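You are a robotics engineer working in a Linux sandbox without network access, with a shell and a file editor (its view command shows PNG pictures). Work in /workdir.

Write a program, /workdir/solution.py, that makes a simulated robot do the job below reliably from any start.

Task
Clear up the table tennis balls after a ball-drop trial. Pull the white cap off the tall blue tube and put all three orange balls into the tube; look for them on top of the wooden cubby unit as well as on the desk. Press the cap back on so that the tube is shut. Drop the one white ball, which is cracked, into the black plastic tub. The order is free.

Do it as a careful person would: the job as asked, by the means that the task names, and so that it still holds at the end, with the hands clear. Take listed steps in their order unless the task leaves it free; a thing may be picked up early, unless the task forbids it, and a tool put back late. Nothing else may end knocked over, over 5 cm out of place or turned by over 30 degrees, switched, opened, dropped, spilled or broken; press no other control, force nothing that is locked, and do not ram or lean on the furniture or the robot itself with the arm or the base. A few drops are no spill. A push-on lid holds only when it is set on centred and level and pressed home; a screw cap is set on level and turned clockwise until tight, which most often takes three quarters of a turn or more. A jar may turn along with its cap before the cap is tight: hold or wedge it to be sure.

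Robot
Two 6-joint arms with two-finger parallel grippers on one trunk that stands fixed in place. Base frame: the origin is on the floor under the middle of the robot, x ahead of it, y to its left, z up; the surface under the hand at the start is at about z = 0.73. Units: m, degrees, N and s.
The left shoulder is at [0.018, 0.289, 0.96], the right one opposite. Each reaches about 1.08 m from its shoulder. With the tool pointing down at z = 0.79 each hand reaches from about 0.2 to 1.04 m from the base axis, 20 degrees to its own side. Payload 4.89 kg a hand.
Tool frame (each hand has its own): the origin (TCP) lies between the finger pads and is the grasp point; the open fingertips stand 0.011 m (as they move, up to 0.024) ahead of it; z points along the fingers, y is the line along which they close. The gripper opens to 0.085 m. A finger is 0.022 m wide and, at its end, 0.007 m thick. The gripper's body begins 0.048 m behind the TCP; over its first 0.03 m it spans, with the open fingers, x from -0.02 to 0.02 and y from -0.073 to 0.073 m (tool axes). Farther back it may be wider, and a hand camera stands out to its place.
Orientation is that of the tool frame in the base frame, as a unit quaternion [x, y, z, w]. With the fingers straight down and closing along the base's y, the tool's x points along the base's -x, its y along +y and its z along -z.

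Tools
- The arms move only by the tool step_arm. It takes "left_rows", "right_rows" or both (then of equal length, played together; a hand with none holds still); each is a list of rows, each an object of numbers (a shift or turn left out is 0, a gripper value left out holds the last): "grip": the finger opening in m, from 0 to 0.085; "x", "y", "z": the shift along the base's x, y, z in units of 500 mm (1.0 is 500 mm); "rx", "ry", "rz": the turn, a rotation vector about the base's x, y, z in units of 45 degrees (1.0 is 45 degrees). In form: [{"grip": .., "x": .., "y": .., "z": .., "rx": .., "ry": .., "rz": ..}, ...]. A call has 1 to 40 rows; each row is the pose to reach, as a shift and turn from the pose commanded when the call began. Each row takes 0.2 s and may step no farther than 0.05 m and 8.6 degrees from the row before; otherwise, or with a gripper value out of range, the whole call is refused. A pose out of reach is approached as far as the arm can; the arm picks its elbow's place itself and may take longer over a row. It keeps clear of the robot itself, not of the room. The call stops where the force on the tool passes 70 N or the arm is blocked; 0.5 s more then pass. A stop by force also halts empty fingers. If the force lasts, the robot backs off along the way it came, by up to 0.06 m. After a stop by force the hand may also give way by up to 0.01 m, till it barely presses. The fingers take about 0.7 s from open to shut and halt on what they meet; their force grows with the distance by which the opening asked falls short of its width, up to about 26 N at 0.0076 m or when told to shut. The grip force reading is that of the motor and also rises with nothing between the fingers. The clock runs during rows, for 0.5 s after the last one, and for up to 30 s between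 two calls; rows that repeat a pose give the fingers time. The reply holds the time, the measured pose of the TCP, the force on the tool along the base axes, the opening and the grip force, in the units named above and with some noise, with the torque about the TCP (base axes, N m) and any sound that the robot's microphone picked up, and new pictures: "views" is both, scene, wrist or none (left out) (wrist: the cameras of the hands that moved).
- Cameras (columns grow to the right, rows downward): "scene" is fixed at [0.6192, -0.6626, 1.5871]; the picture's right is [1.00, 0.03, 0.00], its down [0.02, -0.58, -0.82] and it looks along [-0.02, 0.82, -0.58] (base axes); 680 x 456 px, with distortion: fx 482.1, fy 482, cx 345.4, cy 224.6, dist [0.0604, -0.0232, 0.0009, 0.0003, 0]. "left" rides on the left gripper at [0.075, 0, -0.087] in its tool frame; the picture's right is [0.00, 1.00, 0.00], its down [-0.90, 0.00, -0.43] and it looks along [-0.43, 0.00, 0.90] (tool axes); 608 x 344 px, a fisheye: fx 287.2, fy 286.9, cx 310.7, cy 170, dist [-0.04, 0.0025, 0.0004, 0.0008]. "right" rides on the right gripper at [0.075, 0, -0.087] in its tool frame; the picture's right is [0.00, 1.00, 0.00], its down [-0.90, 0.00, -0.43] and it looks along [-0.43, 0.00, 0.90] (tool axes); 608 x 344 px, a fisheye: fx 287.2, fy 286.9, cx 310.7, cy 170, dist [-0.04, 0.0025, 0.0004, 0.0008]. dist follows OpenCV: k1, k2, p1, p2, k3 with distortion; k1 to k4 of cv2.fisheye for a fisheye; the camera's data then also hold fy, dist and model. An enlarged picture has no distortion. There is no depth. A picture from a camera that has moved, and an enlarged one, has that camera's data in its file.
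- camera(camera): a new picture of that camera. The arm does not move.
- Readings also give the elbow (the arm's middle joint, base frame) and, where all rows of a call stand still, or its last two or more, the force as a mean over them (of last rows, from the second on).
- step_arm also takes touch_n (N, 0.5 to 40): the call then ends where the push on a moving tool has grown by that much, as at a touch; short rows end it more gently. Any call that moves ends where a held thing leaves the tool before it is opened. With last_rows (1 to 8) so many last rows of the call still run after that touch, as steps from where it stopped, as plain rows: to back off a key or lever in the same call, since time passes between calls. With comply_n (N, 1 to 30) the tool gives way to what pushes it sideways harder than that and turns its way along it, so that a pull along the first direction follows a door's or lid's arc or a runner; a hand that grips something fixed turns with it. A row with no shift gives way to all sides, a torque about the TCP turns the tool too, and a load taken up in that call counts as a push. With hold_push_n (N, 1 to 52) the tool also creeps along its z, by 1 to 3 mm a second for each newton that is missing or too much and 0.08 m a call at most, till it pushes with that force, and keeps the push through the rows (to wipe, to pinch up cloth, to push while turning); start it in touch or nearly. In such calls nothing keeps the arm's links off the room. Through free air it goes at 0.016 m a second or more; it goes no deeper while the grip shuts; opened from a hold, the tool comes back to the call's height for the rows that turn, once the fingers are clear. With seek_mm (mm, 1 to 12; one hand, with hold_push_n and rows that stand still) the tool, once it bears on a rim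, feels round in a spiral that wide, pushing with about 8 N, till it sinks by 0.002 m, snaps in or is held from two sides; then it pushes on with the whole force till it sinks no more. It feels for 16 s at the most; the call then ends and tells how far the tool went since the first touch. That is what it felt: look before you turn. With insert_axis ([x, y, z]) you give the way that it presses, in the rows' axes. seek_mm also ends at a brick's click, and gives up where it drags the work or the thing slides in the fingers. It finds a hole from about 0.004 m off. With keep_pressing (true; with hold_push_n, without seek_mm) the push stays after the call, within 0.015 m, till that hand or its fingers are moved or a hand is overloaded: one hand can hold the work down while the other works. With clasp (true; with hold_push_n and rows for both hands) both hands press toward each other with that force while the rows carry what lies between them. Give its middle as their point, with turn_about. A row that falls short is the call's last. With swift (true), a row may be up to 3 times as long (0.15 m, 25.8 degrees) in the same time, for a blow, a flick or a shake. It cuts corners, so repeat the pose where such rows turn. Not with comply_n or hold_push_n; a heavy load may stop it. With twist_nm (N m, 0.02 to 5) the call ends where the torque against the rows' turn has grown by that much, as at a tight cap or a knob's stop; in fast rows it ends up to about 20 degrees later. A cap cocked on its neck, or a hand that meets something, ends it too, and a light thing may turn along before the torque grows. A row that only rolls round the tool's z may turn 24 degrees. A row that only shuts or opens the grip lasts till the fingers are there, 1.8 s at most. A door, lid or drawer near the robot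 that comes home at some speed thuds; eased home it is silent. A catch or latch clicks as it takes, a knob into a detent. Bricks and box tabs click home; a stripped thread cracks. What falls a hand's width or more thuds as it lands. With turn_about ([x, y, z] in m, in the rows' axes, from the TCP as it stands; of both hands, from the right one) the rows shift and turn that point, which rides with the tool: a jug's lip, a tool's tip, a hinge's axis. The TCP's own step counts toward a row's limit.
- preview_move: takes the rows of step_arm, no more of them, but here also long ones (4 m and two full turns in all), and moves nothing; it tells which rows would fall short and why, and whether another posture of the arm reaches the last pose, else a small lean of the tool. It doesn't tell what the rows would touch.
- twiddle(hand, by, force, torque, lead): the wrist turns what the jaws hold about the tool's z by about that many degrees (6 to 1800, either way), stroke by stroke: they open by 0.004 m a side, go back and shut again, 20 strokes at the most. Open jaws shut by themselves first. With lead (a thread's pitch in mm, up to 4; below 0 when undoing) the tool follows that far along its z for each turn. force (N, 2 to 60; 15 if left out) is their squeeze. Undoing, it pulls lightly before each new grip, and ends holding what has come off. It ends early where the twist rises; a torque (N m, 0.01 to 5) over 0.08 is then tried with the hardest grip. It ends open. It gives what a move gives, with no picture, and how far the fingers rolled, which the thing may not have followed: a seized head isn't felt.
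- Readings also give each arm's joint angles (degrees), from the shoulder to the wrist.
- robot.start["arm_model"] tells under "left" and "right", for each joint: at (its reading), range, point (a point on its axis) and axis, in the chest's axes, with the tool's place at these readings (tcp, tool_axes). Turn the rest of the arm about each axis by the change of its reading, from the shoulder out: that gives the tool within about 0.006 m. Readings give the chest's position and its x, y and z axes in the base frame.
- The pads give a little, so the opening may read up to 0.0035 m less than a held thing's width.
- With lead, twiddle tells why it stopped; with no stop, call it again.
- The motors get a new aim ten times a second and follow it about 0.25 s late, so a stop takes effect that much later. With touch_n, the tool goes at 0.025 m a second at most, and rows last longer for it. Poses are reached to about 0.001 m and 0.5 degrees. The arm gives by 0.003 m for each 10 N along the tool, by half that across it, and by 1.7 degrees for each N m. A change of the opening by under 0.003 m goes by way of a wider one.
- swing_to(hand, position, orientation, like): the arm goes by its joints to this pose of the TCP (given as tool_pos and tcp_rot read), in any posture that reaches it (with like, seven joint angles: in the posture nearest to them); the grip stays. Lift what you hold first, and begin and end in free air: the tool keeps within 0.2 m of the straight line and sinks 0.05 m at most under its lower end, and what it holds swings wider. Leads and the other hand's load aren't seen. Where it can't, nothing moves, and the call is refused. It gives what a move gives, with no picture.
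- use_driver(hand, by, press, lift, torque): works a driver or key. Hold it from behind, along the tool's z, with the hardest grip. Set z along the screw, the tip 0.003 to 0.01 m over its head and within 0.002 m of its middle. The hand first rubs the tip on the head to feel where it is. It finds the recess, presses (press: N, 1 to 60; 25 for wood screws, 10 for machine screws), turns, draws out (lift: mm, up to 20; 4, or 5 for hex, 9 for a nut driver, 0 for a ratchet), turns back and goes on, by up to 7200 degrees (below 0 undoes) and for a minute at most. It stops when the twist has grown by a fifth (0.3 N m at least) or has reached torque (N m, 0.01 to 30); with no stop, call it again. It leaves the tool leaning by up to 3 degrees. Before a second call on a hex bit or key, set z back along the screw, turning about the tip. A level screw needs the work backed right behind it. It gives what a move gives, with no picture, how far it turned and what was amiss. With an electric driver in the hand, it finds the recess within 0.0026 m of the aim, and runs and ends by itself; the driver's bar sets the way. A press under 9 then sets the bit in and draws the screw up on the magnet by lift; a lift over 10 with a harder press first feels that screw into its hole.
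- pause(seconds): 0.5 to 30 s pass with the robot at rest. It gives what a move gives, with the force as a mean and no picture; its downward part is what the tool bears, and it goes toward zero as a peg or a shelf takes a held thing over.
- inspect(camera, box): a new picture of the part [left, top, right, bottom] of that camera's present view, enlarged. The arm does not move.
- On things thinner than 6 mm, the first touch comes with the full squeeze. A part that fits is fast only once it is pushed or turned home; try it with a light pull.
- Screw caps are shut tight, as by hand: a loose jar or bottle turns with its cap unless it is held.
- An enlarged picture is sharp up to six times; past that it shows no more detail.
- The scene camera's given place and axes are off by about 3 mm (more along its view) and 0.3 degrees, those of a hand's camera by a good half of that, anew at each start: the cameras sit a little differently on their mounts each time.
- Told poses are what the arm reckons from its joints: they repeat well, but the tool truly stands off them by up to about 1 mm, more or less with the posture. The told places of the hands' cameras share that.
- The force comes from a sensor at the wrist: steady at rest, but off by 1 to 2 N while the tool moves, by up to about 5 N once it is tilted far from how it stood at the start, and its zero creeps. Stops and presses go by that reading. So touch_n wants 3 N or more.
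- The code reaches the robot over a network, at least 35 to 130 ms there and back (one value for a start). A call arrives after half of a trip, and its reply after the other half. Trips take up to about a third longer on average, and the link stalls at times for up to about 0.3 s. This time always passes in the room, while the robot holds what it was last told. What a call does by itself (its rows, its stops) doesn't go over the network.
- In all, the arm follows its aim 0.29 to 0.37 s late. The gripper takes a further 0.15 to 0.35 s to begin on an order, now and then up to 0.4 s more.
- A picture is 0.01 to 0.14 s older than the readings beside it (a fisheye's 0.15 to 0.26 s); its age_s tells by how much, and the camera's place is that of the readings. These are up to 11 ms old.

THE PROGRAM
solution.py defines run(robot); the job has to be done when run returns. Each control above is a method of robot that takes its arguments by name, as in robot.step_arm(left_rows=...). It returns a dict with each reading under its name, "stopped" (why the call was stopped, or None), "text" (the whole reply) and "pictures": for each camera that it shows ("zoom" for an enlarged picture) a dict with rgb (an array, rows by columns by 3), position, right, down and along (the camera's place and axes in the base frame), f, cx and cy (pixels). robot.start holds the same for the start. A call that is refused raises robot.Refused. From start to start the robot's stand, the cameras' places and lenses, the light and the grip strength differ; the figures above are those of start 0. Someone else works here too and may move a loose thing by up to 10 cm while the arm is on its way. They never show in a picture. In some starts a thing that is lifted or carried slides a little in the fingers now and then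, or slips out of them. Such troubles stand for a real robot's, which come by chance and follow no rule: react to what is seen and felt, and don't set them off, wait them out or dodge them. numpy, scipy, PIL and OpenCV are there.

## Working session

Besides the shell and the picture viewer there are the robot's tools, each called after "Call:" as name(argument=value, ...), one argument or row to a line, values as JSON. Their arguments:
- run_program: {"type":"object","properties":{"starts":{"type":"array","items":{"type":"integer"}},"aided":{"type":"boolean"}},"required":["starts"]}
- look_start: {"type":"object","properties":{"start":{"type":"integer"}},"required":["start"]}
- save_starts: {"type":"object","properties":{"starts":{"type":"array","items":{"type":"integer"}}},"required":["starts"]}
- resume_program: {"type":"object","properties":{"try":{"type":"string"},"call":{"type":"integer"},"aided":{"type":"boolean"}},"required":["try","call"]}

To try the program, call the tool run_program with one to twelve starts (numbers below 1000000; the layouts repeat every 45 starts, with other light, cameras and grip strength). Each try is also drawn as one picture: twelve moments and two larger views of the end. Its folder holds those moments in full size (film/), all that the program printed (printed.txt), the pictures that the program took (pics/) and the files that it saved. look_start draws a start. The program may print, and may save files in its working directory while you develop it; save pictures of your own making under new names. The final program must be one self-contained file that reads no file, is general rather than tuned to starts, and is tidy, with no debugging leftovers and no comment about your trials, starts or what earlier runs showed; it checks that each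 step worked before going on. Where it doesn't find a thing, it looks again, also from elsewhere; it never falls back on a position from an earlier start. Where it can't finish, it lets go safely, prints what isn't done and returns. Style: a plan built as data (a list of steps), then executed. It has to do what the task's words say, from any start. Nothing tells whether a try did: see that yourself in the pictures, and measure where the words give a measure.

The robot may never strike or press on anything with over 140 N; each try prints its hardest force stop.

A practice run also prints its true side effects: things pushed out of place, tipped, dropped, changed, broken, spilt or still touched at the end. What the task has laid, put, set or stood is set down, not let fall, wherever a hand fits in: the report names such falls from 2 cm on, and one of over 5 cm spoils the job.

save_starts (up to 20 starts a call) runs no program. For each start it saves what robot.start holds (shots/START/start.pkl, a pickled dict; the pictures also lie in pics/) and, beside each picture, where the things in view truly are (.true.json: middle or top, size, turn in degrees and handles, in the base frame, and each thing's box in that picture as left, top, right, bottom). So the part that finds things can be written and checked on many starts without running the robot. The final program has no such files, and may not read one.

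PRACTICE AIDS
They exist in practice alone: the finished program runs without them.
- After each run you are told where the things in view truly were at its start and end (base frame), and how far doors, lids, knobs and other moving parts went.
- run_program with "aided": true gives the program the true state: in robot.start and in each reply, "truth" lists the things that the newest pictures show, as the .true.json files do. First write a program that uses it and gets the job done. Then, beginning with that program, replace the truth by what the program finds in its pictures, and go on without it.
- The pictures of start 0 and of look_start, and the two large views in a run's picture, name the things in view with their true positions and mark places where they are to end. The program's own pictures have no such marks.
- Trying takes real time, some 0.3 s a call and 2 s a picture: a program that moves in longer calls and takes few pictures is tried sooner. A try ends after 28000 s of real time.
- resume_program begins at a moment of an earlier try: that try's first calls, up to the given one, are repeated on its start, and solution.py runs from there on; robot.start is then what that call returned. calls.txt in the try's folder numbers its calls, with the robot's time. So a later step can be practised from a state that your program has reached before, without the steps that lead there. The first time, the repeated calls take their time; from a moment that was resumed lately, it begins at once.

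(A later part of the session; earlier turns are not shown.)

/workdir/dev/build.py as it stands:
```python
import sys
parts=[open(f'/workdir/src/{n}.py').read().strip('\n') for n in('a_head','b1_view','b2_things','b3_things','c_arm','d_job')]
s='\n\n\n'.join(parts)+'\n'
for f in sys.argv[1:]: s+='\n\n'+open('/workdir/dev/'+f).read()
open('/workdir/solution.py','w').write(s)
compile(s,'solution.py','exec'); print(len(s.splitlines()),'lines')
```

Call:
run_program(
  starts=[21,26,27,28,29,17],
  aided=true,
)

```text
start 21: the program ran to its end; ended at 269 s after 187 calls; force stops 0; side effects: none; picture: runs/025_start21/film.png
truly, at the start (base frame, m): ball tube middle [0.55, -0.12, 0.797], turned 180.0 degrees; table tennis ball middle [0.992, 0.13, 1.046], turned 44.0 degrees; table tennis ball middle [0.62, 0.085, 0.754], turned -15.0 degrees; table tennis ball middle [0.635, 0.02, 0.754], turned 179.0 degrees; cracked ball middle [0.696, 0.003, 0.751], turned -83.0 degrees; plastic tub middle [0.867, 0.212, 0.956], turned 180.0 degrees; ball tube cap middle [0.55, -0.12, 0.868], turned 180.0 degrees
truly, at the end (base frame, m): ball tube middle [0.55, -0.121, 0.797], turned 180.0 degrees; plastic tub middle [0.867, 0.212, 0.956], turned 180.0 degrees; ball tube cap middle [0.55, -0.121, 0.868], turned -179.0 degrees; usb stick middle [0.636, -0.125, 0.734], turned -110.0 degrees; gamepad plug middle [0.723, -0.361, 0.742], turned 13.0 degrees; ball tray middle [0.66, 0.07, 0.746], turned 180.0 degrees
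truly, parts that move: space bar slides from 0 (shut) to 1 (open) mm: -0 at the start, -0 to -0 on the way, -0 at the end
Trying to stand the cap on the desk: the cap slipped out of the fingers
The job is done.

start 26: the program ran to its end; ended at 292 s after 190 calls; force stops 0; side effects: none; picture: runs/025_start26/film.png
truly, at the start (base frame, m): ball tube middle [0.5, -0.07, 0.797], turned 180.0 degrees; table tennis ball middle [0.942, 0.18, 1.046], turned 44.0 degrees; table tennis ball middle [0.57, 0.135, 0.754], turned -15.0 degrees; table tennis ball middle [0.585, 0.07, 0.754], turned 179.0 degrees; cracked ball middle [0.646, 0.053, 0.751], turned -83.0 degrees; plastic tub middle [0.817, 0.262, 0.956], turned 180.0 degrees; ball tube cap middle [0.5, -0.07, 0.868], turned 180.0 degrees
truly, at the end (base frame, m): ball tube middle [0.5, -0.07, 0.797], turned 180.0 degrees; cracked ball middle [0.827, 0.265, 0.908], turned -31.0 degrees; plastic tub middle [0.817, 0.262, 0.956], turned 180.0 degrees; ball tube cap middle [0.5, -0.07, 0.868], turned 176.0 degrees; usb stick middle [0.586, -0.075, 0.734], turned -110.0 degrees; gamepad plug middle [0.673, -0.311, 0.742], turned 13.0 degrees; ball tray middle [0.61, 0.12, 0.746], turned 180.0 degrees; wooden riser middle [0.817, 0.262, 0.809], turned 180.0 degrees
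truly, parts that move: space bar slides from 0 (shut) to 1 (open) mm: -0 at the start, -0 to -0 on the way, -0 at the end
Trying to press the cap back on: the cap slipped out of the fingers
The job is done.

start 27: the program ran to its end; ended at 393 s after 247 calls; force stops 0; side effects: none; picture: runs/025_start27/film.png
truly, at the start (base frame, m): ball tube middle [0.5, -0.12, 0.797], turned -180.0 degrees; table tennis ball middle [0.942, 0.13, 1.046], turned 44.0 degrees; table tennis ball middle [0.57, 0.085, 0.754], turned -15.0 degrees; table tennis ball middle [0.585, 0.02, 0.754], turned 179.0 degrees; cracked ball middle [0.646, 0.003, 0.751], turned -83.0 degrees; plastic tub middle [0.817, 0.212, 0.956], turned -180.0 degrees; ball tube cap middle [0.5, -0.12, 0.868], turned -180.0 degrees
truly, at the end (base frame, m): ball tube middle [0.5, -0.119, 0.797], turned -179.0 degrees; plastic tub middle [0.817, 0.212, 0.956], turned -180.0 degrees; ball tube cap middle [0.5, -0.119, 0.868], turned -167.0 degrees; usb stick middle [0.586, -0.125, 0.734], turned -110.0 degrees; gamepad plug middle [0.673, -0.361, 0.742], turned 13.0 degrees; ball tray middle [0.61, 0.07, 0.746], turned -180.0 degrees; wooden riser middle [0.817, 0.212, 0.809], turned -180.0 degrees
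truly, parts that move: space bar slides from 0 (shut) to 1 (open) mm: -0 at the start, -0 to -0 on the way, -0 at the end
Trying to press the cap back on: the cap only lay on the rim, and has been turned over
The job is done.

start 28: the program ran to its end; ended at 406 s after 250 calls; force stops 0; side effects: none; picture: runs/025_start28/film.png
truly, at the start (base frame, m): ball tube middle [0.5, -0.07, 0.797], turned -180.0 degrees; table tennis ball middle [0.942, 0.18, 1.046], turned 44.0 degrees; table tennis ball middle [0.57, 0.135, 0.754], turned -15.0 degrees; table tennis ball middle [0.585, 0.07, 0.754], turned 179.0 degrees; cracked ball middle [0.646, 0.053, 0.751], turned -83.0 degrees; plastic tub middle [0.817, 0.262, 0.956], turned -180.0 degrees; ball tube cap middle [0.5, -0.07, 0.868], turned -180.0 degrees
truly, at the end (base frame, m): ball tube middle [0.501, -0.07, 0.797], turned 180.0 degrees; cracked ball middle [0.827, 0.264, 0.908], turned -35.0 degrees; plastic tub middle [0.817, 0.262, 0.956], turned -180.0 degrees; ball tube cap middle [0.501, -0.07, 0.868], turned -180.0 degrees; usb stick middle [0.586, -0.075, 0.734], turned -110.0 degrees; gamepad plug middle [0.673, -0.311, 0.742], turned 13.0 degrees; ball tray middle [0.61, 0.12, 0.746], turned 180.0 degrees; wooden riser middle [0.817, 0.262, 0.809], turned 180.0 degrees
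truly, parts that move: space bar slides from 0 (shut) to 1 (open) mm: -0 at the start, -0 to -0 on the way, -0 at the end
Trying to press the cap back on: the cap only lay on the rim, and has been turned over
The job is done.

start 29: the program ran to its end; ended at 426 s after 256 calls; force stops 0; side effects: none; picture: runs/025_start29/film.png
truly, at the start (base frame, m): ball tube middle [0.5, -0.12, 0.797], turned 180.0 degrees; table tennis ball middle [0.942, 0.13, 1.046], turned 44.0 degrees; table tennis ball middle [0.57, 0.085, 0.754], turned -15.0 degrees; table tennis ball middle [0.585, 0.02, 0.754], turned 179.0 degrees; cracked ball middle [0.646, 0.003, 0.751], turned -83.0 degrees; plastic tub middle [0.817, 0.212, 0.956], turned 180.0 degrees; ball tube cap middle [0.5, -0.12, 0.868], turned 180.0 degrees
truly, at the end (base frame, m): ball tube middle [0.5, -0.12, 0.797], turned -179.0 degrees; plastic tub middle [0.817, 0.212, 0.956], turned 180.0 degrees; ball tube cap middle [0.5, -0.12, 0.868], turned -170.0 degrees; usb stick middle [0.586, -0.125, 0.734], turned -110.0 degrees; gamepad plug middle [0.673, -0.361, 0.742], turned 13.0 degrees; ball tray middle [0.61, 0.07, 0.746], turned 180.0 degrees; wooden riser middle [0.817, 0.212, 0.809], turned 180.0 degrees
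truly, parts that move: glue gun trigger slides from 0 (shut) to 7 (open) mm: -0 at the start, -0 to -0 on the way, -0 at the end; glue gun power button slides from 0 (shut) to 2 (open) mm: -0 at the start, -0 to -0 on the way, -0 at the end; space bar slides from 0 (shut) to 1 (open) mm: -0 at the start, -0 to -0 on the way, -0 at the end
Trying to press the cap back on: the cap only lay on the rim, and has been turned over
The job is done.

start 17: the program ran to its end; ended at 446 s after 269 calls; force stops 0; side effects: none; picture: runs/025_start17/film.png
truly, at the start (base frame, m): ball tube middle [0.5, -0.12, 0.797], turned 180.0 degrees; table tennis ball middle [0.942, 0.13, 1.046], turned 44.0 degrees; table tennis ball middle [0.57, 0.085, 0.754], turned -15.0 degrees; table tennis ball middle [0.585, 0.02, 0.754], turned 179.0 degrees; cracked ball middle [0.646, 0.003, 0.751], turned -83.0 degrees; plastic tub middle [0.817, 0.212, 0.956], turned 180.0 degrees; ball tube cap middle [0.5, -0.12, 0.868], turned 180.0 degrees
truly, at the end (base frame, m): ball tube middle [0.46, -0.139, 0.797], turned 179.0 degrees; plastic tub middle [0.817, 0.212, 0.956], turned 180.0 degrees; ball tube cap middle [0.46, -0.139, 0.868], turned -178.0 degrees; usb stick middle [0.586, -0.125, 0.734], turned -110.0 degrees; gamepad plug middle [0.673, -0.361, 0.742], turned 13.0 degrees; ball tray middle [0.61, 0.07, 0.746], turned 180.0 degrees; wooden riser middle [0.817, 0.212, 0.809], turned 180.0 degrees
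truly, parts that move: space bar slides from 0 (shut) to 1 (open) mm: -0 at the start, -0 to -0 on the way, -0 at the end
Trying to press the cap back on: the cap only lay on the rim, and has been turned over
The job is done.
```

```bash
cd /workdir && for s in 29 17; do echo "=== $s"; sed -n '/!! injected/,$p' runs/025_start$s/log.txt | tac | sed '/!! injected/q' | tac | grep -v "find_rim\|stance" | cut -c1-175 | sed -n '14,200p'; done | head -120; python3 dev/verify.py 'runs/025_*' dev/v025.png
```

```text
=== 29
   #196 truth tube=[0.5, -0.12, 0.798] cap=[0.5, -0.119, 0.899] tilt 180
      measure_cap_from_side -> [[ 0.5009 -0.1185  0.8878], [0.001  0.0009 0.    ]] (0.4s)
   #197 presscapon-centrecap step l t314 p[0.5005, -0.1199, 0.8995] F[-0.2, -0.2, -0.3] o0.0557 g45 q6 -8  
   #199 truth cap=[0.5, -0.119, 0.887] tilt 179
      measure_cap_from_side -> [[ 0.4998 -0.1185  0.8764], [0.0108 0.0101 0.    ]] (0.4s)
   #200 presscapon-centrecap step l t316 p[0.5, -0.1207, 0.8992] F[-0.2, 1.3, 0.1] o0.0557 g44 q6 -8  
   #202 truth cap=[0.5, -0.12, 0.887] tilt 180
      measure_cap_from_side -> [[ 0.5012 -0.1195  0.8761], [-0.0021 -0.002  -0.    ]] (0.5s)
   #203 presscapon-centrecap step l t319 p[0.5002, -0.1199, 0.8998] F[-0.1, 0.9, 0.4] o0.0557 g45 q6 -8  
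   #205 truth cap=[0.5, -0.119, 0.888] tilt 180
      measure_cap_from_side -> [[ 0.5008 -0.1184  0.877 ], [0.0087 0.0081 0.    ]] (0.4s)
   #206 presscapon-centrecap step l t323 p[0.5004, -0.12, 0.8882] F[-0.1, 0.5, 1.9] o0.0557 g45 q6 -8 STOP stopped in row 9 (left hand): the force on the tool changed by as mu
   #207 presscapon-centrecap step l t340 p[0.5008, -0.1194, 0.8882] F[-1.1, -2.4, 8.7] o0.0557 g44 q6 -9  the left tool went since the first touch: [0.0001, 0.0008, 0.0]
   #208 presscapon-centrecap step l t343 p[0.5008, -0.1195, 0.888] F[-0.4, 0.6, 16.5] o0.0557 g45 q6 -8  
   #209 presscapon-centrecap step l t345 p[0.5007, -0.1195, 0.8882] F[0.8, 0.8, -0.1] o0.0851 g0 q6 -8  
   #210 presscapon-centrecap step l t348 p[0.5294, 0.1013, 1.1211] F[-0.3, 0.2, 1.2] o0.0851 g0 q6 20  
   #211 presscapon-centrecap step l t349 p[0.5304, 0.1, 1.1303] F[0.1, 0.3, 0.6] o0.0851 g0 q6 20  
   #212 presscapon-centrecap step r t351 p[0.4999, -0.12, 0.8158] F[-2.2, 5.1, 1.1] o0.0549 g0 q6 0  
   #213 presscapon-centrecap step r t352 p[0.4999, -0.12, 0.8158] F[-2.1, 4.9, 1.3] o0.0851 g0 q6 0  
   #214 presscapon-centrecap step r t354 p[0.5002, -0.1197, 0.8756] F[-2.5, 4.5, 0.8] o0.0851 g0 q6 -10  
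   #215 presscapon-centrecap step r t356 p[0.5002, -0.1197, 0.8756] F[-2.2, 4.3, 0.7] o0.0557 g45 q6 -10  
   #216 presscapon-centrecap step r t362 p[0.5004, -0.1193, 0.9558] F[-1.1, 5.3, 1.0] o0.0552 g45 q6 -156  
   #217 presscapon-centrecap step r t363 p[0.5006, -0.1197, 0.9562] F[-1.5, 5.7, 1.3] o0.0552 g45 q6 -170  
   #218 presscapon-centrecap step r t364 p[0.4994, -0.1191, 0.8912] F[-1.7, 5.3, 1.9] o0.0552 g45 q6 -170  
   #219 presscapon-centrecap step r t367 p[0.5012, -0.1201, 0.8703] F[-1.7, 5.9, 2.0] o0.0552 g44 q6 -170  
   #220 presscapon-centrecap step r t369 p[0.5012, -0.1201, 0.8703] F[-1.8, 5.6, 2.1] o0.0851 g0 q6 -170  
   #221 presscapon-centrecap step r t375 p[0.4992, -0.1201, 0.9553] F[-2.4, 4.8, 0.7] o0.0851 g0 q6 -24  
   #222 presscapon-centrecap step r t377 p[0.4997, -0.1195, 0.8157] F[-1.9, 4.8, 1.3] o0.0851 g0 q6 0  
   #223 presscapon-centrecap step r t379 p[0.4995, -0.1195, 0.8157] F[-2.0, 5.6, 1.0] o0.0479 g43 q6 0  
   #224 presscapon-centrecap step l t382 p[0.5005, -0.1199, 0.9488] F[0.6, 0.6, 0.6] o0.0851 g0 q6 -8  
   #226 truth tube=[0.5, -0.119, 0.798] O1=[0.499, -0.12, 0.834] O2=[0.499, -0.12, 0.754] O3=[0.5, -0.118, 0.794] cap=[0.499, -0.119, 0.869]
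      find_caps -> [[ 0.4996 -0.1196  0.879 ]] (0.0s)
      measure_cap_from_side -> [[ 0.5005 -0.1183  0.8581], [-0.0004 -0.0004 -0.    ]] (0.4s)
   #229 turncapover-pullcap step l t387 p[0.5, -0.1196, 0.8801] F[0.3, -0.2, 0.8] o0.0851 g0 q6 -8  
   #230 turncapover-pullcap step l t388 p[0.5, -0.1196, 0.8802] F[0.6, 0.5, 1.5] o0.0557 g45 q6 -8  
   #231 turncapover-pullcap step l t391 p[0.4996, -0.1196, 0.9152] F[0.0, 1.4, -0.1] o0.0557 g45 q6 -8  
   #233 truth cap=[0.499, -0.119, 0.904] tilt 1
      blue_height -> 0.1370 (0.0s)
!! Trying to press the cap back on: the cap only lay on the rim, and has been turned over
   #235 pullcap-tubeisopen step l t396 p[0.4996, -0.12, 0.91] F[0.0, 0.7, -0.1] o0.0557 g46 q6 -8  
   #237 truth cap=[0.499, -0.119, 0.899] tilt 1
      measure_cap_from_side -> [[ 0.5005 -0.1184  0.888 ], [0.0063 0.0059 0.    ]] (0.4s)
   #238 presscapon-centrecap step l t399 p[0.5003, -0.1195, 0.8986] F[0.8, 1.2, 0.9] o0.0557 g45 q6 -8  
   #240 truth cap=[0.5, -0.119, 0.888] tilt 1
      measure_cap_from_side -> [[ 0.4998 -0.1192  0.8762], [-0.0223 -0.0207 -0.    ]] (0.4s)
   #241 presscapon-centrecap step l t402 p[0.5004, -0.1209, 0.8993] F[0.0, 0.5, 0.8] o0.0557 g45 q6 -8  
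   #243 truth cap=[0.5, -0.12, 0.889] tilt 1
      measure_cap_from_side -> [[ 0.5011 -0.1192  0.8773], [0.0045 0.0042 0.    ]] (0.4s)
   #244 presscapon-centrecap step l t406 p[0.5003, -0.1204, 0.8803] F[0.4, 1.0, 1.8] o0.0557 g44 q6 -8 STOP stopped in row 13 (left hand): the force on the tool changed by as 
   #245 presscapon-centrecap step l t409 p[0.5007, -0.1205, 0.8787] F[-4.4, 3.6, 18.4] o0.0557 g45 q6 -8  heard: snap
   #246 presscapon-centrecap step l t411 p[0.5003, -0.1202, 0.8788] F[0.2, 0.5, 0.4] o0.0851 g0 q6 -8  
   #247 presscapon-centrecap step l t413 p[0.5007, -0.1212, 0.9616] F[-0.3, 0.6, 0.6] o0.0851 g0 q6 -8  
   #248 presscapon-centrecap step l t414 p[0.5007, -0.1211, 0.9698] F[0.6, 0.6, 0.4] o0.0851 g0 q6 -8  
   #250 truth tube=[0.5, -0.12, 0.798] O1=[0.5, -0.121, 0.834] O2=[0.5, -0.121, 0.754] O3=[0.5, -0.119, 0.794] cap=[0.5, -0.119, 0.868]
      measure_cap_from_side -> [[ 0.501  -0.1186  0.8564], [0. 0. 0.]] (0.4s)
== take the left hand away
   #251 attempt-tubeisshut step l t418 p[0.5498, 0.1, 1.1502] F[0.4, 0.5, 0.2] o0.0851 g0 q6 20  
== let go of the tube
   #252 attempt-tubeisshut step r t419 p[0.4996, -0.1201, 0.8156] F[-2.1, 5.0, 1.5] o0.0549 g0 q6 0  
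   #253 attempt-tubeisshut step r t421 p[0.4996, -0.1201, 0.8156] F[-1.9, 4.8, 1.2] o0.0851 g0 q6 0  
   #254 attempt-tubeisshut step r t424 p[0.4264, -0.187, 0.9851] F[-2.1, 3.6, 0.3] o0.0851 g0 q6 -32  
   #256 truth tube=[0.5, -0.12, 0.797] O1=[0.499, -0.121, 0.834] cap=[0.5, -0.12, 0.868]
      find_tube -> [ 0.5002 -0.1193  0.73  ] (0.0s)
!! The job is done.
=== 17
   #209 truth cap=[0.46, -0.139, 0.899] tilt 179
      measure_cap_from_side -> [[ 0.4592 -0.1382  0.8878], [-0.0003  0.0028  0.    ]] (0.4s)
   #210 presscapon-centrecap step l t335 p[0.4608, -0.1391, 0.8991] F[-0.5, 0.2, 0.5] o0.0556 g31 q6 50  
   #212 truth cap=[0.461, -0.139, 0.887] tilt 180
      measure_cap_from_side -> [[ 0.4605 -0.138   0.8761], [ 0.0008 -0.0064 -0.    ]] (0.4s)
   #213 presscapon-centrecap step l t337 p[0.4598, -0.1391, 0.8988] F[-0.5, -0.1, 0.0] o0.0556 g30 q6 50  
   #215 truth cap=[0.46, -0.139, 0.887] tilt 180
      measure_cap_from_side -> [[ 0.4591 -0.1381  0.8761], [-0.0001  0.0013  0.    ]] (0.4s)
   #216 presscapon-centrecap step l t340 p[0.461, -0.1388, 0.8988] F[-0.5, -0.2, 0.0] o0.0556 g30 q6 50  
   #218 truth cap=[0.461, -0.139, 0.887] tilt 180
      measure_cap_from_side -> [[ 0.4601 -0.138   0.876 ], [-0.0002  0.002   0.    ]] (0.4s)
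   #219 presscapon-centrecap step l t344 p[0.4609, -0.1389, 0.8881] F[-0.5, -0.4, 0.4] o0.0556 g30 q6 50 STOP stopped in row 9 (left hand): the force on the tool changed by as
   #220 presscapon-centrecap step l t361 p[0.4605, -0.1384, 0.888] F[0.0, -1.3, 6.3] o0.0556 g31 q6 50  the left tool went since the first touch: [-0.0005, 0.0006, 0.0]
   #221 presscapon-centrecap step l t364 p[0.4611, -0.1382, 0.8877] F[-2.3, -0.3, 18.2] o0.0556 g31 q6 50  
   #222 presscapon-centrecap step l t366 p[0.461, -0.1381, 0.8879] F[-0.5, 0.2, 0.7] o0.0852 g0 q6 50  
   #223 presscapon-centrecap step l t369 p[0.489, 0.0821, 1.1212] F[0.0, -0.5, 0.2] o0.0852 g0 q6 24  
   #224 presscapon-centrecap step l t370 p[0.49, 0.082, 1.1298] F[-0.1, -0.6, 0.2] o0.0852 g0 q6 24  
   #225 presscapon-centrecap step r t372 p[0.4598, -0.138, 0.8148] F[-0.7, 1.6, -0.1] o0.0548 g0 q6 1  
   #226 presscapon-centrecap step r t373 p[0.4598, -0.138, 0.8148] F[-1.2, 1.5, 0.3] o0.0852 g0 q6 1  
   #227 presscapon-centrecap step r t375 p[0.4596, -0.138, 0.876] F[-1.2, 1.3, 0.5] o0.0852 g0 q6 32  
   #228 presscapon-centrecap step r t377 p[0.4597, -0.1379, 0.876] F[-1.1, 1.4, 0.2] o0.0552 g31 q6 32  
   #229 presscapon-centrecap step r t382 p[0.4597, -0.1377, 0.9558] F[-0.9, 1.9, 0.3] o0.0552 g31 q6 139  
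   #230 presscapon-centrecap step r t384 p[0.4605, -0.1375, 0.9557] F[-1.2, 1.8, 0.1] o0.0552 g31 q6 149  
   #231 presscapon-centrecap step r t385 p[0.4595, -0.1378, 0.8912] F[-1.0, 2.1, 0.2] o0.0552 g31 q6 149  
   #232 presscapon-centrecap step r t388 p[0.4594, -0.1386, 0.8698] F[-1.0, 1.6, 0.1] o0.0552 g30 q6 149  
   #233 presscapon-centrecap step r t389 p[0.4594, -0.1386, 0.8698] F[-1.3, 1.5, 0.2] o0.0852 g0 q6 149  
   #234 presscapon-centrecap step r t395 p[0.4603, -0.1373, 0.9565] F[-0.9, 2.0, 0.6] o0.0852 g0 q6 42  
   #235 presscapon-centrecap step r t398 p[0.46, -0.1373, 0.8148] F[-0.6, 1.7, 0.5] o0.0852 g0 q6 1  
   #236 presscapon-centrecap step r t400 p[0.4598, -0.1373, 0.8147] F[-1.0, 1.6, 0.6] o0.0476 g30 q6 1  
   #237 presscapon-centrecap step l t403 p[0.4598, -0.1384, 0.9492] F[-0.3, 0.1, 0.8] o0.0852 g0 q6 50  
   #239 truth tube=[0.461, -0.139, 0.798] O1=[0.461, -0.14, 0.834] O2=[0.461, -0.14, 0.754] O3=[0.46, -0.138, 0.794] cap=[0.461, -0.139, 0.869]
      find_caps -> [[ 0.4609 -0.1392  0.879 ]] (0.0s)
      measure_cap_from_side -> [[ 0.4603 -0.1381  0.8577], [ 0.0002 -0.0013 -0.    ]] (0.4s)
   #242 turncapover-pullcap step l t408 p[0.4607, -0.1381, 0.8797] F[-0.2, 0.0, 0.1] o0.0852 g0 q6 50  
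   #243 turncapover-pullcap step l t410 p[0.4607, -0.1382, 0.8798] F[-0.2, -0.9, 0.7] o0.0556 g31 q6 50  
   #244 turncapover-pullcap step l t412 p[0.4602, -0.1382, 0.9146] F[-0.2, 0.1, -0.1] o0.0556 g31 q6 50  
   #246 truth cap=[0.46, -0.139, 0.905] tilt 1
      blue_height -> 0.1360 (0.0s)
!! Trying to press the cap back on: the cap only lay on the rim, and has been turned over
   #248 pullcap-tubeisopen step l t418 p[0.46, -0.1393, 0.9105] F[0.0, 0.0, 0.1] o0.0556 g30 q6 50  
   #250 truth cap=[0.46, -0.139, 0.9] tilt 1
      measure_cap_from_side -> [[ 0.4591 -0.1383  0.8886], [-0.0008  0.0066  0.    ]] (0.4s)
   #251 presscapon-centrecap step l t420 p[0.4612, -0.1382, 0.8982] F[-0.2, -0.3, 0.4] o0.0556 g31 q6 50  
   #253 truth cap=[0.461, -0.138, 0.888] tilt 1
      measure_cap_from_side -> [[ 0.4601 -0.1374  0.8765], [-0.0009  0.0077  0.    ]] (0.4s)
   #254 presscapon-centrecap step l t423 p[0.4602, -0.1393, 0.8983] F[0.0, 0.2, -0.3] o0.0556 g31 q6 50  
   #256 truth cap=[0.46, -0.14, 0.888] tilt 1
      measure_cap_from_side -> [[ 0.4593 -0.1382  0.8763], [-0.0004  0.0034  0.    ]] (0.4s)
   #257 presscapon-centrecap step l t427 p[0.4607, -0.1393, 0.8799] F[-0.5, 0.1, 1.5] o0.0556 g30 q6 50 STOP stopped in row 12 (left hand): the force on the tool changed by as
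   #258 presscapon-centrecap step l t430 p[0.4609, -0.1395, 0.878] F[-1.8, 1.0, 16.7] o0.0556 g31 q6 50  heard: snap
   #259 presscapon-centrecap step l t432 p[0.4606, -0.1391, 0.8781] F[-0.8, -0.2, 0.4] o0.0852 g0 q6 50  
   #260 presscapon-centrecap step l t433 p[0.4605, -0.1393, 0.9616] F[-0.2, 0.1, 0.2] o0.0852 g0 q6 50  
   #261 presscapon-centrecap step l t434 p[0.4593, -0.1393, 0.97] F[-0.5, -0.5, -0.4] o0.0852 g0 q6 50  
   #263 truth tube=[0.46, -0.139, 0.798] cap=[0.461, -0.139, 0.868]
```

View /workdir/dev/v025.png

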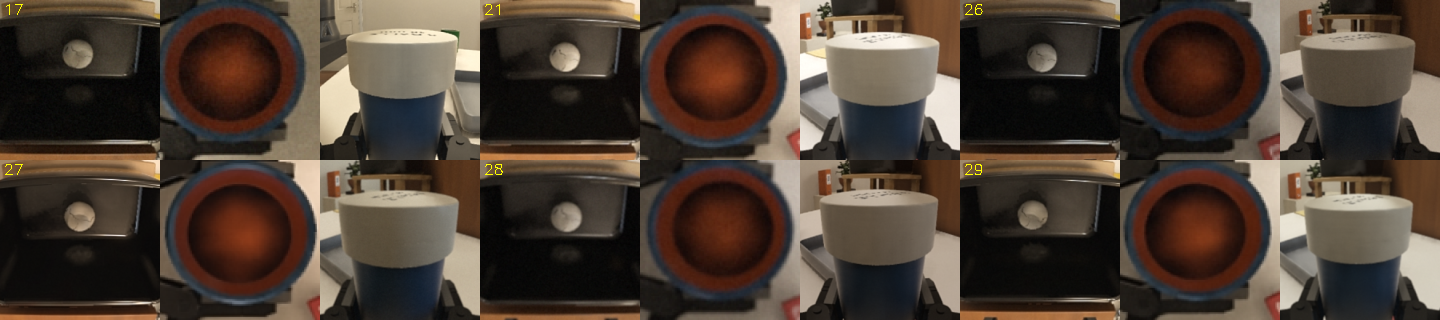

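```bash
cd /workdir && python3 dev/build.py && sed -n 1,70p solution.py && sed -n '/# The tube/,$p' solution.py && cp solution.py dev/solution_026.py
```

```text
1434 lines
"""Clear up the table tennis balls.

The left hand drops the cracked white ball into the tub. The right hand then holds
the tube from the side while the left pulls the cap off, stands it on the desk,
fetches the three orange balls and presses the cap back on. Every place is measured
in the pictures, and measured again from close by just before it is used.
"""
from copy import copy
from dataclasses import dataclass
from functools import partial
from typing import Callable

import cv2
import numpy as np
from scipy import ndimage
from scipy.spatial.transform import Rotation


@dataclass
class Box:
    """An open box with round corners, measured inside its rim."""
    width: float
    length: float
    height: float
    corner: float

    def inset(self, points, rim):
        """How far inside its rim (x, y, z, turn) points lie; below zero outside it."""
        local = Rotation.from_euler("z", -rim[3]).apply(points - rim[:3])[..., :2]
        beyond = np.abs(local) - np.array([self.width, self.length]) / 2 + self.corner
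        return self.corner - np.linalg.norm(np.maximum(beyond, 0), axis=-1) - np.minimum(beyond.max(-1), 0)


# Sizes of the things, in metres.
DESK_Z = 0.73
BALL_R = 0.020
TUBE_R, TUBE_H = 0.0245, 0.135
CAP_R, CAP_H = 0.028, 0.022
CAP_SEAT = 0.127                    # lower edge of the shut cap over the tube's foot
TRAY = Box(width=0.144, length=0.194, height=0.032, corner=0.02)
TUB = Box(width=0.128, length=0.196, height=0.136, corner=0.03)

OPEN = 0.085            # the fingers' full opening
TUBE_SQUEEZE = 0.040    # the opening asked for to hold the tube
TUBE_GRASP = 0.085      # how far over its foot it is held

# Heights at which the left hand passes over the tube, and over the tub and the cubby unit.
LOW, HIGH = DESK_Z + 0.20, DESK_Z + 0.40

# Poses (position, heading, tilt) from which the left hand looks for things.
VIEWPOINTS = [((0.55, 0.10, 1.15), 0, 5), ((0.68, 0.12, 1.30), 0, 25), ((0.50, 0.35, 1.20), -25, 15),
              ((0.42, 0.12, 1.15), 0, 0), ((0.62, -0.10, 1.20), -10, 10)]

RIGHT_ASIDE = (0.36, -0.40, 1.25)    # where the right hand waits till it is needed
BESIDE_TUBE = (0.03, 0.22, 0.0)      # how far the left hand keeps off while the right one moves
CAMERA_MOUNT = (0.075, 0.0, -0.087)  # a hand's camera in its tool frame, nominally
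BLUR_LOSS = 0.33                     # pixels by which blur shrinks a ball's radius
UP = np.array([0.0, 0.0, 1.0])


class Trouble(Exception):
    """A step cannot be finished."""


def unit(v):
    return v / np.linalg.norm(v, axis=-1, keepdims=True)


def gap(a, b):
    """Level distance between two points."""
    # The tube

    def approach(self, foot):
        """A heading and a posture for the right hand, and its poses from above the tube to round it."""
        for turn, posture in ((8, Arm.LEVEL_OUTWARD), (62, Arm.LEVEL_ACROSS), (72, Arm.LEVEL_ACROSS)):
            heading = self.right.bearing(foot) + turn
            poses = [(foot - back * level(heading) + z * UP, attitude(heading, tilt, camera_over=True))
                     for back, z, tilt in ((0.10, 0.255, 65), (0.085, 0.16, 90),
                                           (0.075, TUBE_GRASP, 90), (0.0, TUBE_GRASP, 90))]
            angles = [self.right.solve(*pose, posture, margin=4) for pose in poses]
            if all(joints is not None and joints[5] * np.sign(posture[5]) > 15 for joints in angles):
                return heading, posture, poses      # the wrist stays bent the same way throughout
        raise Trouble("the right hand cannot reach the tube")

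    def sight_tube(self, view, near, leeway):
        """Measure the tube afresh; it is trouble if it stands farther than `leeway` from a place."""
        self.tube = find_tube([view], near)
        self.leads["tube"] = [] if self.tube is None else [self.tube]
        if self.tube is None or gap(self.tube, near) > leeway:
            raise Trouble("the tube is not where it was seen")
        return self.tube

    def hold_tube(self):
        right = self.right
        self.release_tube()
        foot = self.search("tube")
        foot = self.sight_tube(self.view_from(at_height(foot, HIGH) + BESIDE_TUBE, -20, 0), foot, 0.15)
        self.heading, posture, (above, between, before, (_, rot)) = self.approach(foot)
        right.swing(*above, posture)
        self.sight_tube(right.look(), foot, 0.015)
        self.way_out = [between, above]
        right.go(*before, via=[between])
        grasp = self.sight_tube(right.look(), foot, 0.015) + TUBE_GRASP * UP
        self.way_out.insert(0, before)
        right.go(grasp, rot, via=[(grasp - 0.055 * level(self.heading), rot)], stride=0.012)
        if measure_cap_from_side(right.look(), self.tube + CAP_SEAT * UP) is None:
            raise Trouble("the tube is not between the fingers")
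        right.grip(TUBE_SQUEEZE)
        self.tube = at_height(right.pos, DESK_Z)

    def tube_is_held(self):
        return self.right.gripping

    def open_right_hand(self):
        """Ease off first, so that the light tube settles between the fingers."""
        if self.right.gripping:
            self.right.grip(2 * TUBE_R + 0.006)
        self.right.grip(OPEN)

    def release_tube(self):
        if self.way_out:
            self.open_right_hand()
            self.right.go(*self.way_out[-1], via=self.way_out[:-1], stride=0.02)
            self.way_out = []

    def tube_stands_free(self):
        return not self.way_out and find_tube([self.right.look()], self.tube) is not None

    def over_tube(self):
        """The left hand's attitude over the tube, with its camera clear of the right hand."""
        return attitude(self.heading - 90)

    def put_ball_in_tube(self):
        left, rot = self.left, self.over_tube()
        if not self.held:
            self.pick("orange ball")
        self.travel(at_height(self.tube, LOW), rot)
        ball = measure_ball(left.look(), "orange", left.pos - BALL_GRASP.short * UP, reach=12)
        offset = at_height(ball.centre - left.pos, 0) if ball.quality > 0.45 else 0
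        release = self.tube - offset + (TUBE_H + finger_reach(left.opening) + 0.003) * UP
        left.go(release + 0.02 * UP, rot)
        if left.feel(release) > 0.008:
            raise Trouble("the ball does not go into the tube")
        self.let_go()

    def tube_holds(self, count):
        """Look down the tube and count the balls in it."""
        if self.held:
            return False
        self.travel(at_height(self.tube, LOW) + CAMERA_MOUNT[0] * level(self.heading - 90), self.over_tube())
        return count_in_tube(self.left.look(), self.tube) >= count

    # The cap

    def pull_cap(self):
        left, rot = self.left, self.over_tube()
        edge = self.tube + CAP_SEAT * UP
        face = edge + CAP_H * UP
        self.travel(face + 0.07 * UP, rot, OPEN)
        face = np.mean([face, *find_caps(left.look(), face, 0.012)[:1]], axis=0)
        from_side = measure_cap_from_side(self.right.look(), edge)
        left.go(face + CAP_GRASP.short * UP, rot, via=[(face + 0.035 * UP, rot)], stride=0.015)
        left.grip(CAP_GRASP.squeeze)
        if not left.gripping:
            raise Trouble("the fingers missed the cap")
        start = left.pos
        self.seat = self.seat or (start, edge if from_side is None else from_side[0])
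        left.follow([(start + 0.035 * UP, rot)], stride=0.004)
        if self.tube_is_open():
            self.held, self.if_lost = "cap", []
            return self.check_grip()
        if left.gripping:
            left.feel(start)
        left.grip(OPEN)
        raise Trouble("the cap did not come off")

    def tube_is_open(self):
        return TUBE_H - 0.002 < blue_height(self.right.look(), self.tube) < TUBE_H + 0.019

    def put_cap_aside(self):
        if not self.held and not self.tube_is_open():
            self.pull_cap()
        self.set_down()

    def cap_is_aside(self):
        return not self.held and self.tube_is_open()

    def turn_cap_over(self):
        """Leave the cap lying on the tube's rim, turn it over with the right hand and take it back."""
        right, hold = self.right, (self.right.pos, self.right.rot)
        self.let_go()
        self.travel(at_height(self.tube, HIGH) + BESIDE_TUBE, attitude(0))
        middle = self.tube + (TUBE_H + CAP_H / 2) * UP
        above, rot = middle + 0.08 * UP, attitude(self.heading, 78, camera_over=True)
        try:
            self.open_right_hand()
            right.go(middle, rot, stride=0.01)
            right.grip(CAP_GRASP.squeeze)
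            right.go(above, Rotation.from_rotvec(np.pi * level(self.heading)) * rot, via=[(above, rot)])
            right.go(middle + 0.015 * UP)
            right.feel(middle - 0.006 * UP, stride=0.002)
        finally:
            right.grip(OPEN)
            right.go(*hold, via=[(above, None), (above, rot)], stride=0.02)
            right.grip(TUBE_SQUEEZE)
        self.pull_cap()

    def centre_cap(self):
        """Hold the cap level and centred just over the tube, as the right camera sees it.

        Returns where the TCP will be with the cap home.
        """
        left, (seat, edge), rot = self.left, self.seat, self.over_tube()
        hover, ahead = 0.02 * UP, level(self.heading)
        self.travel(seat + hover + 0.01 * UP, rot)
        expected = edge + hover + 0.005 * UP
        for _ in range(6):
            view = self.right.look()
            view.hide_fingers(left.pos, left.rot, left.opening)
            seen = measure_cap_from_side(view, expected)
            if seen is None:
                break
            expected = edge + hover
            offset, lean = seen[0] - expected, seen[1]
            offset += (left.pos - seat - offset) @ ahead * ahead    # the fingers centre it in depth
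            leaning = np.linalg.norm(lean) > np.radians(3)
            if not leaning and np.linalg.norm(offset[:2]) < 0.0007 and abs(offset[2]) < 0.005:
                return left.pos - hover - offset[2] * UP
            rot = Rotation.from_rotvec(-lean * leaning) * rot
            left.go(left.pos - offset, rot)
        return at_height(left.pos, seat[2])

    def press_cap_on(self):
        left = self.left
        if not self.held and self.tube_is_open():
            self.pick("cap")
        elif not self.held:
            self.pull_cap()
        home = self.centre_cap()
        left.heard = ""
        if left.feel(home - 0.004 * UP, stride=0.002) > 0.009:
            left.play([{}] * 4, hold_push_n=12, seek_mm=4)
        left.play([{}] * 8, hold_push_n=18)
        self.snapped = "snap" in left.heard
        if not self.snapped and left.pos[2] > home[2] + 0.005:
            self.turn_cap_over()
            raise Trouble("the cap only lay on the rim, and has been turned over")
        if not self.snapped:
            left.go(home + 0.025 * UP, stride=0.005)
            raise Trouble("the cap did not snap on")
        self.let_go()
        left.go(at_height(home, LOW + 0.04))

    def tube_is_shut(self):
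        """Whether the cap has snapped on, and sits level and as low as it sat at first."""
        if self.held or not self.snapped:
            return False
        seen = measure_cap_from_side(self.right.look(), self.seat[1])
        return (seen is not None and np.linalg.norm(seen[0] - self.seat[1]) < 0.003
                and np.linalg.norm(seen[1]) < np.radians(5))

    def stand_clear(self):
        self.travel(np.array(VIEWPOINTS[0][0]), attitude(0))

    def left_hand_is_clear(self):
        return not self.held and self.left.pos[2] > HIGH


# ---------------------------------------------------------------------------
# The plan
# ---------------------------------------------------------------------------

@dataclass
class Step:
    name: str
    action: Callable
    check: Callable         # whether the step's aim is reached
    needs: str = None       # a step that has to be done before
    tries: int = 4


PLAN = [
    Step("look over the desk and the cubby unit", Job.survey, Job.tube_and_tub_are_found, tries=2),
    Step("drop the white ball into the tub", Job.drop_white_ball, Job.white_ball_is_in_tub, tries=6),
    Step("hold the tube", Job.hold_tube, Job.tube_is_held),
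    Step("pull the cap off", Job.pull_cap, Job.tube_is_open, needs="hold the tube"),
    Step("stand the cap on the desk", Job.put_cap_aside, Job.cap_is_aside, needs="pull the cap off"),
    *[Step(f"put the {which} orange ball into the tube", Job.put_ball_in_tube,
           partial(Job.tube_holds, count=count), needs="stand the cap on the desk", tries=6)
      for count, which in enumerate(("first", "second", "third"), 1)],
    Step("press the cap back on", Job.press_cap_on, Job.tube_is_shut, needs="pull the cap off", tries=8),
    Step("take the left hand away", Job.stand_clear, Job.left_hand_is_clear, tries=2),
    Step("let go of the tube", Job.release_tube, Job.tube_stands_free, tries=2),
]
SET_DOWN = Step("set down what the hand still holds", Job.set_down, Job.hand_is_free, tries=3)


def attempt(job, part, purpose):
    """Run an action or a check. Returns its result, or None after trouble."""
    try:
        return part(job)
    except Trouble as trouble:
        print(f"Trying to {purpose}: {trouble}")
        job.take_stock()
        return None


def carry_out(job, step):
    """Try a step till its check holds. Returns whether it is done."""
    for _ in range(step.tries):
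        attempt(job, step.action, step.name)
        if attempt(job, step.check, step.name):
            return True
    return False


def run(robot):
    job, done = Job(robot), []
    for step in PLAN:
        if step.needs in (None, *done) and carry_out(job, step):
            done.append(step.name)
        elif job.held:
            carry_out(job, SET_DOWN)
    undone = [step.name for step in PLAN if step.name not in done]
    print("Not done: " + "; ".join(undone) if undone else "The job is done.")
```

```bash
cd /workdir && cmp solution.py dev/solution_026.py && echo same && wc -l solution.py && python3 -c "import ast;ast.parse(open('solution.py').read())" && grep -n "truth\|open(" solution.py | head; ls runs | tail -5; cat dev/verify.py
```

```text
same
1434 solution.py
1278:        if self.tube_is_open():
1286:    def tube_is_open(self):
1290:        if not self.held and not self.tube_is_open():
1295:        return not self.held and self.tube_is_open()
1344:        if not self.held and self.tube_is_open():
025_start21
025_start26
025_start27
025_start28
025_start29
"""contact sheet per try: view into the tub, last view down the tube, side view of the shut cap"""
import sys, glob, json, cv2, numpy as np, os
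rows=[]
for d in sorted(glob.glob(sys.argv[1])):
    pics=[(f,json.load(open(f))) for f in sorted(glob.glob(d+'/pics/*.json')) if not f.endswith('true.json')]
    def pos(j): return np.array(j.get('position') or j['camera']['position'])
    R=[(f,j) for f,j in pics if 'right' in os.path.basename(f)]
    L=[(f,j) for f,j in pics if 'left' in os.path.basename(f)]
    first_right=R[1][0] if len(R)>1 else 'z'
    tub=[f for f,j in L if f<first_right and pos(j)[0]>0.62 and 1.15<pos(j)[2]<1.26][-1:]
    down=[f for f,j in L if 1.0<pos(j)[2]<1.03 and pos(j)[1]<-0.0 and abs(pos(j)[0]-0.52)<0.12]
    ims=[]
    for f,box in [(tub[0] if tub else None,(210,0,410,200)),(down[-1] if down else None,(260,0,360,100)),(R[-2][0],(180,20,440,280))]:
        im=np.zeros((160,160,3),np.uint8) if f is None else cv2.resize(cv2.imread(f[:-4]+'png')[box[1]:box[3],box[0]:box[2]],(160,160),interpolation=cv2.INTER_AREA)
        ims.append(im)
    im=np.hstack(ims); cv2.putText(im,d.split('start')[-1],(3,14),0,0.5,(0,255,255),1); rows.append(im)
while len(rows)%3: rows.append(rows[0]*0)
cv2.imwrite(sys.argv[2],np.vstack([np.hstack(rows[i:i+3]) for i in range(0,len(rows),3)]))
```

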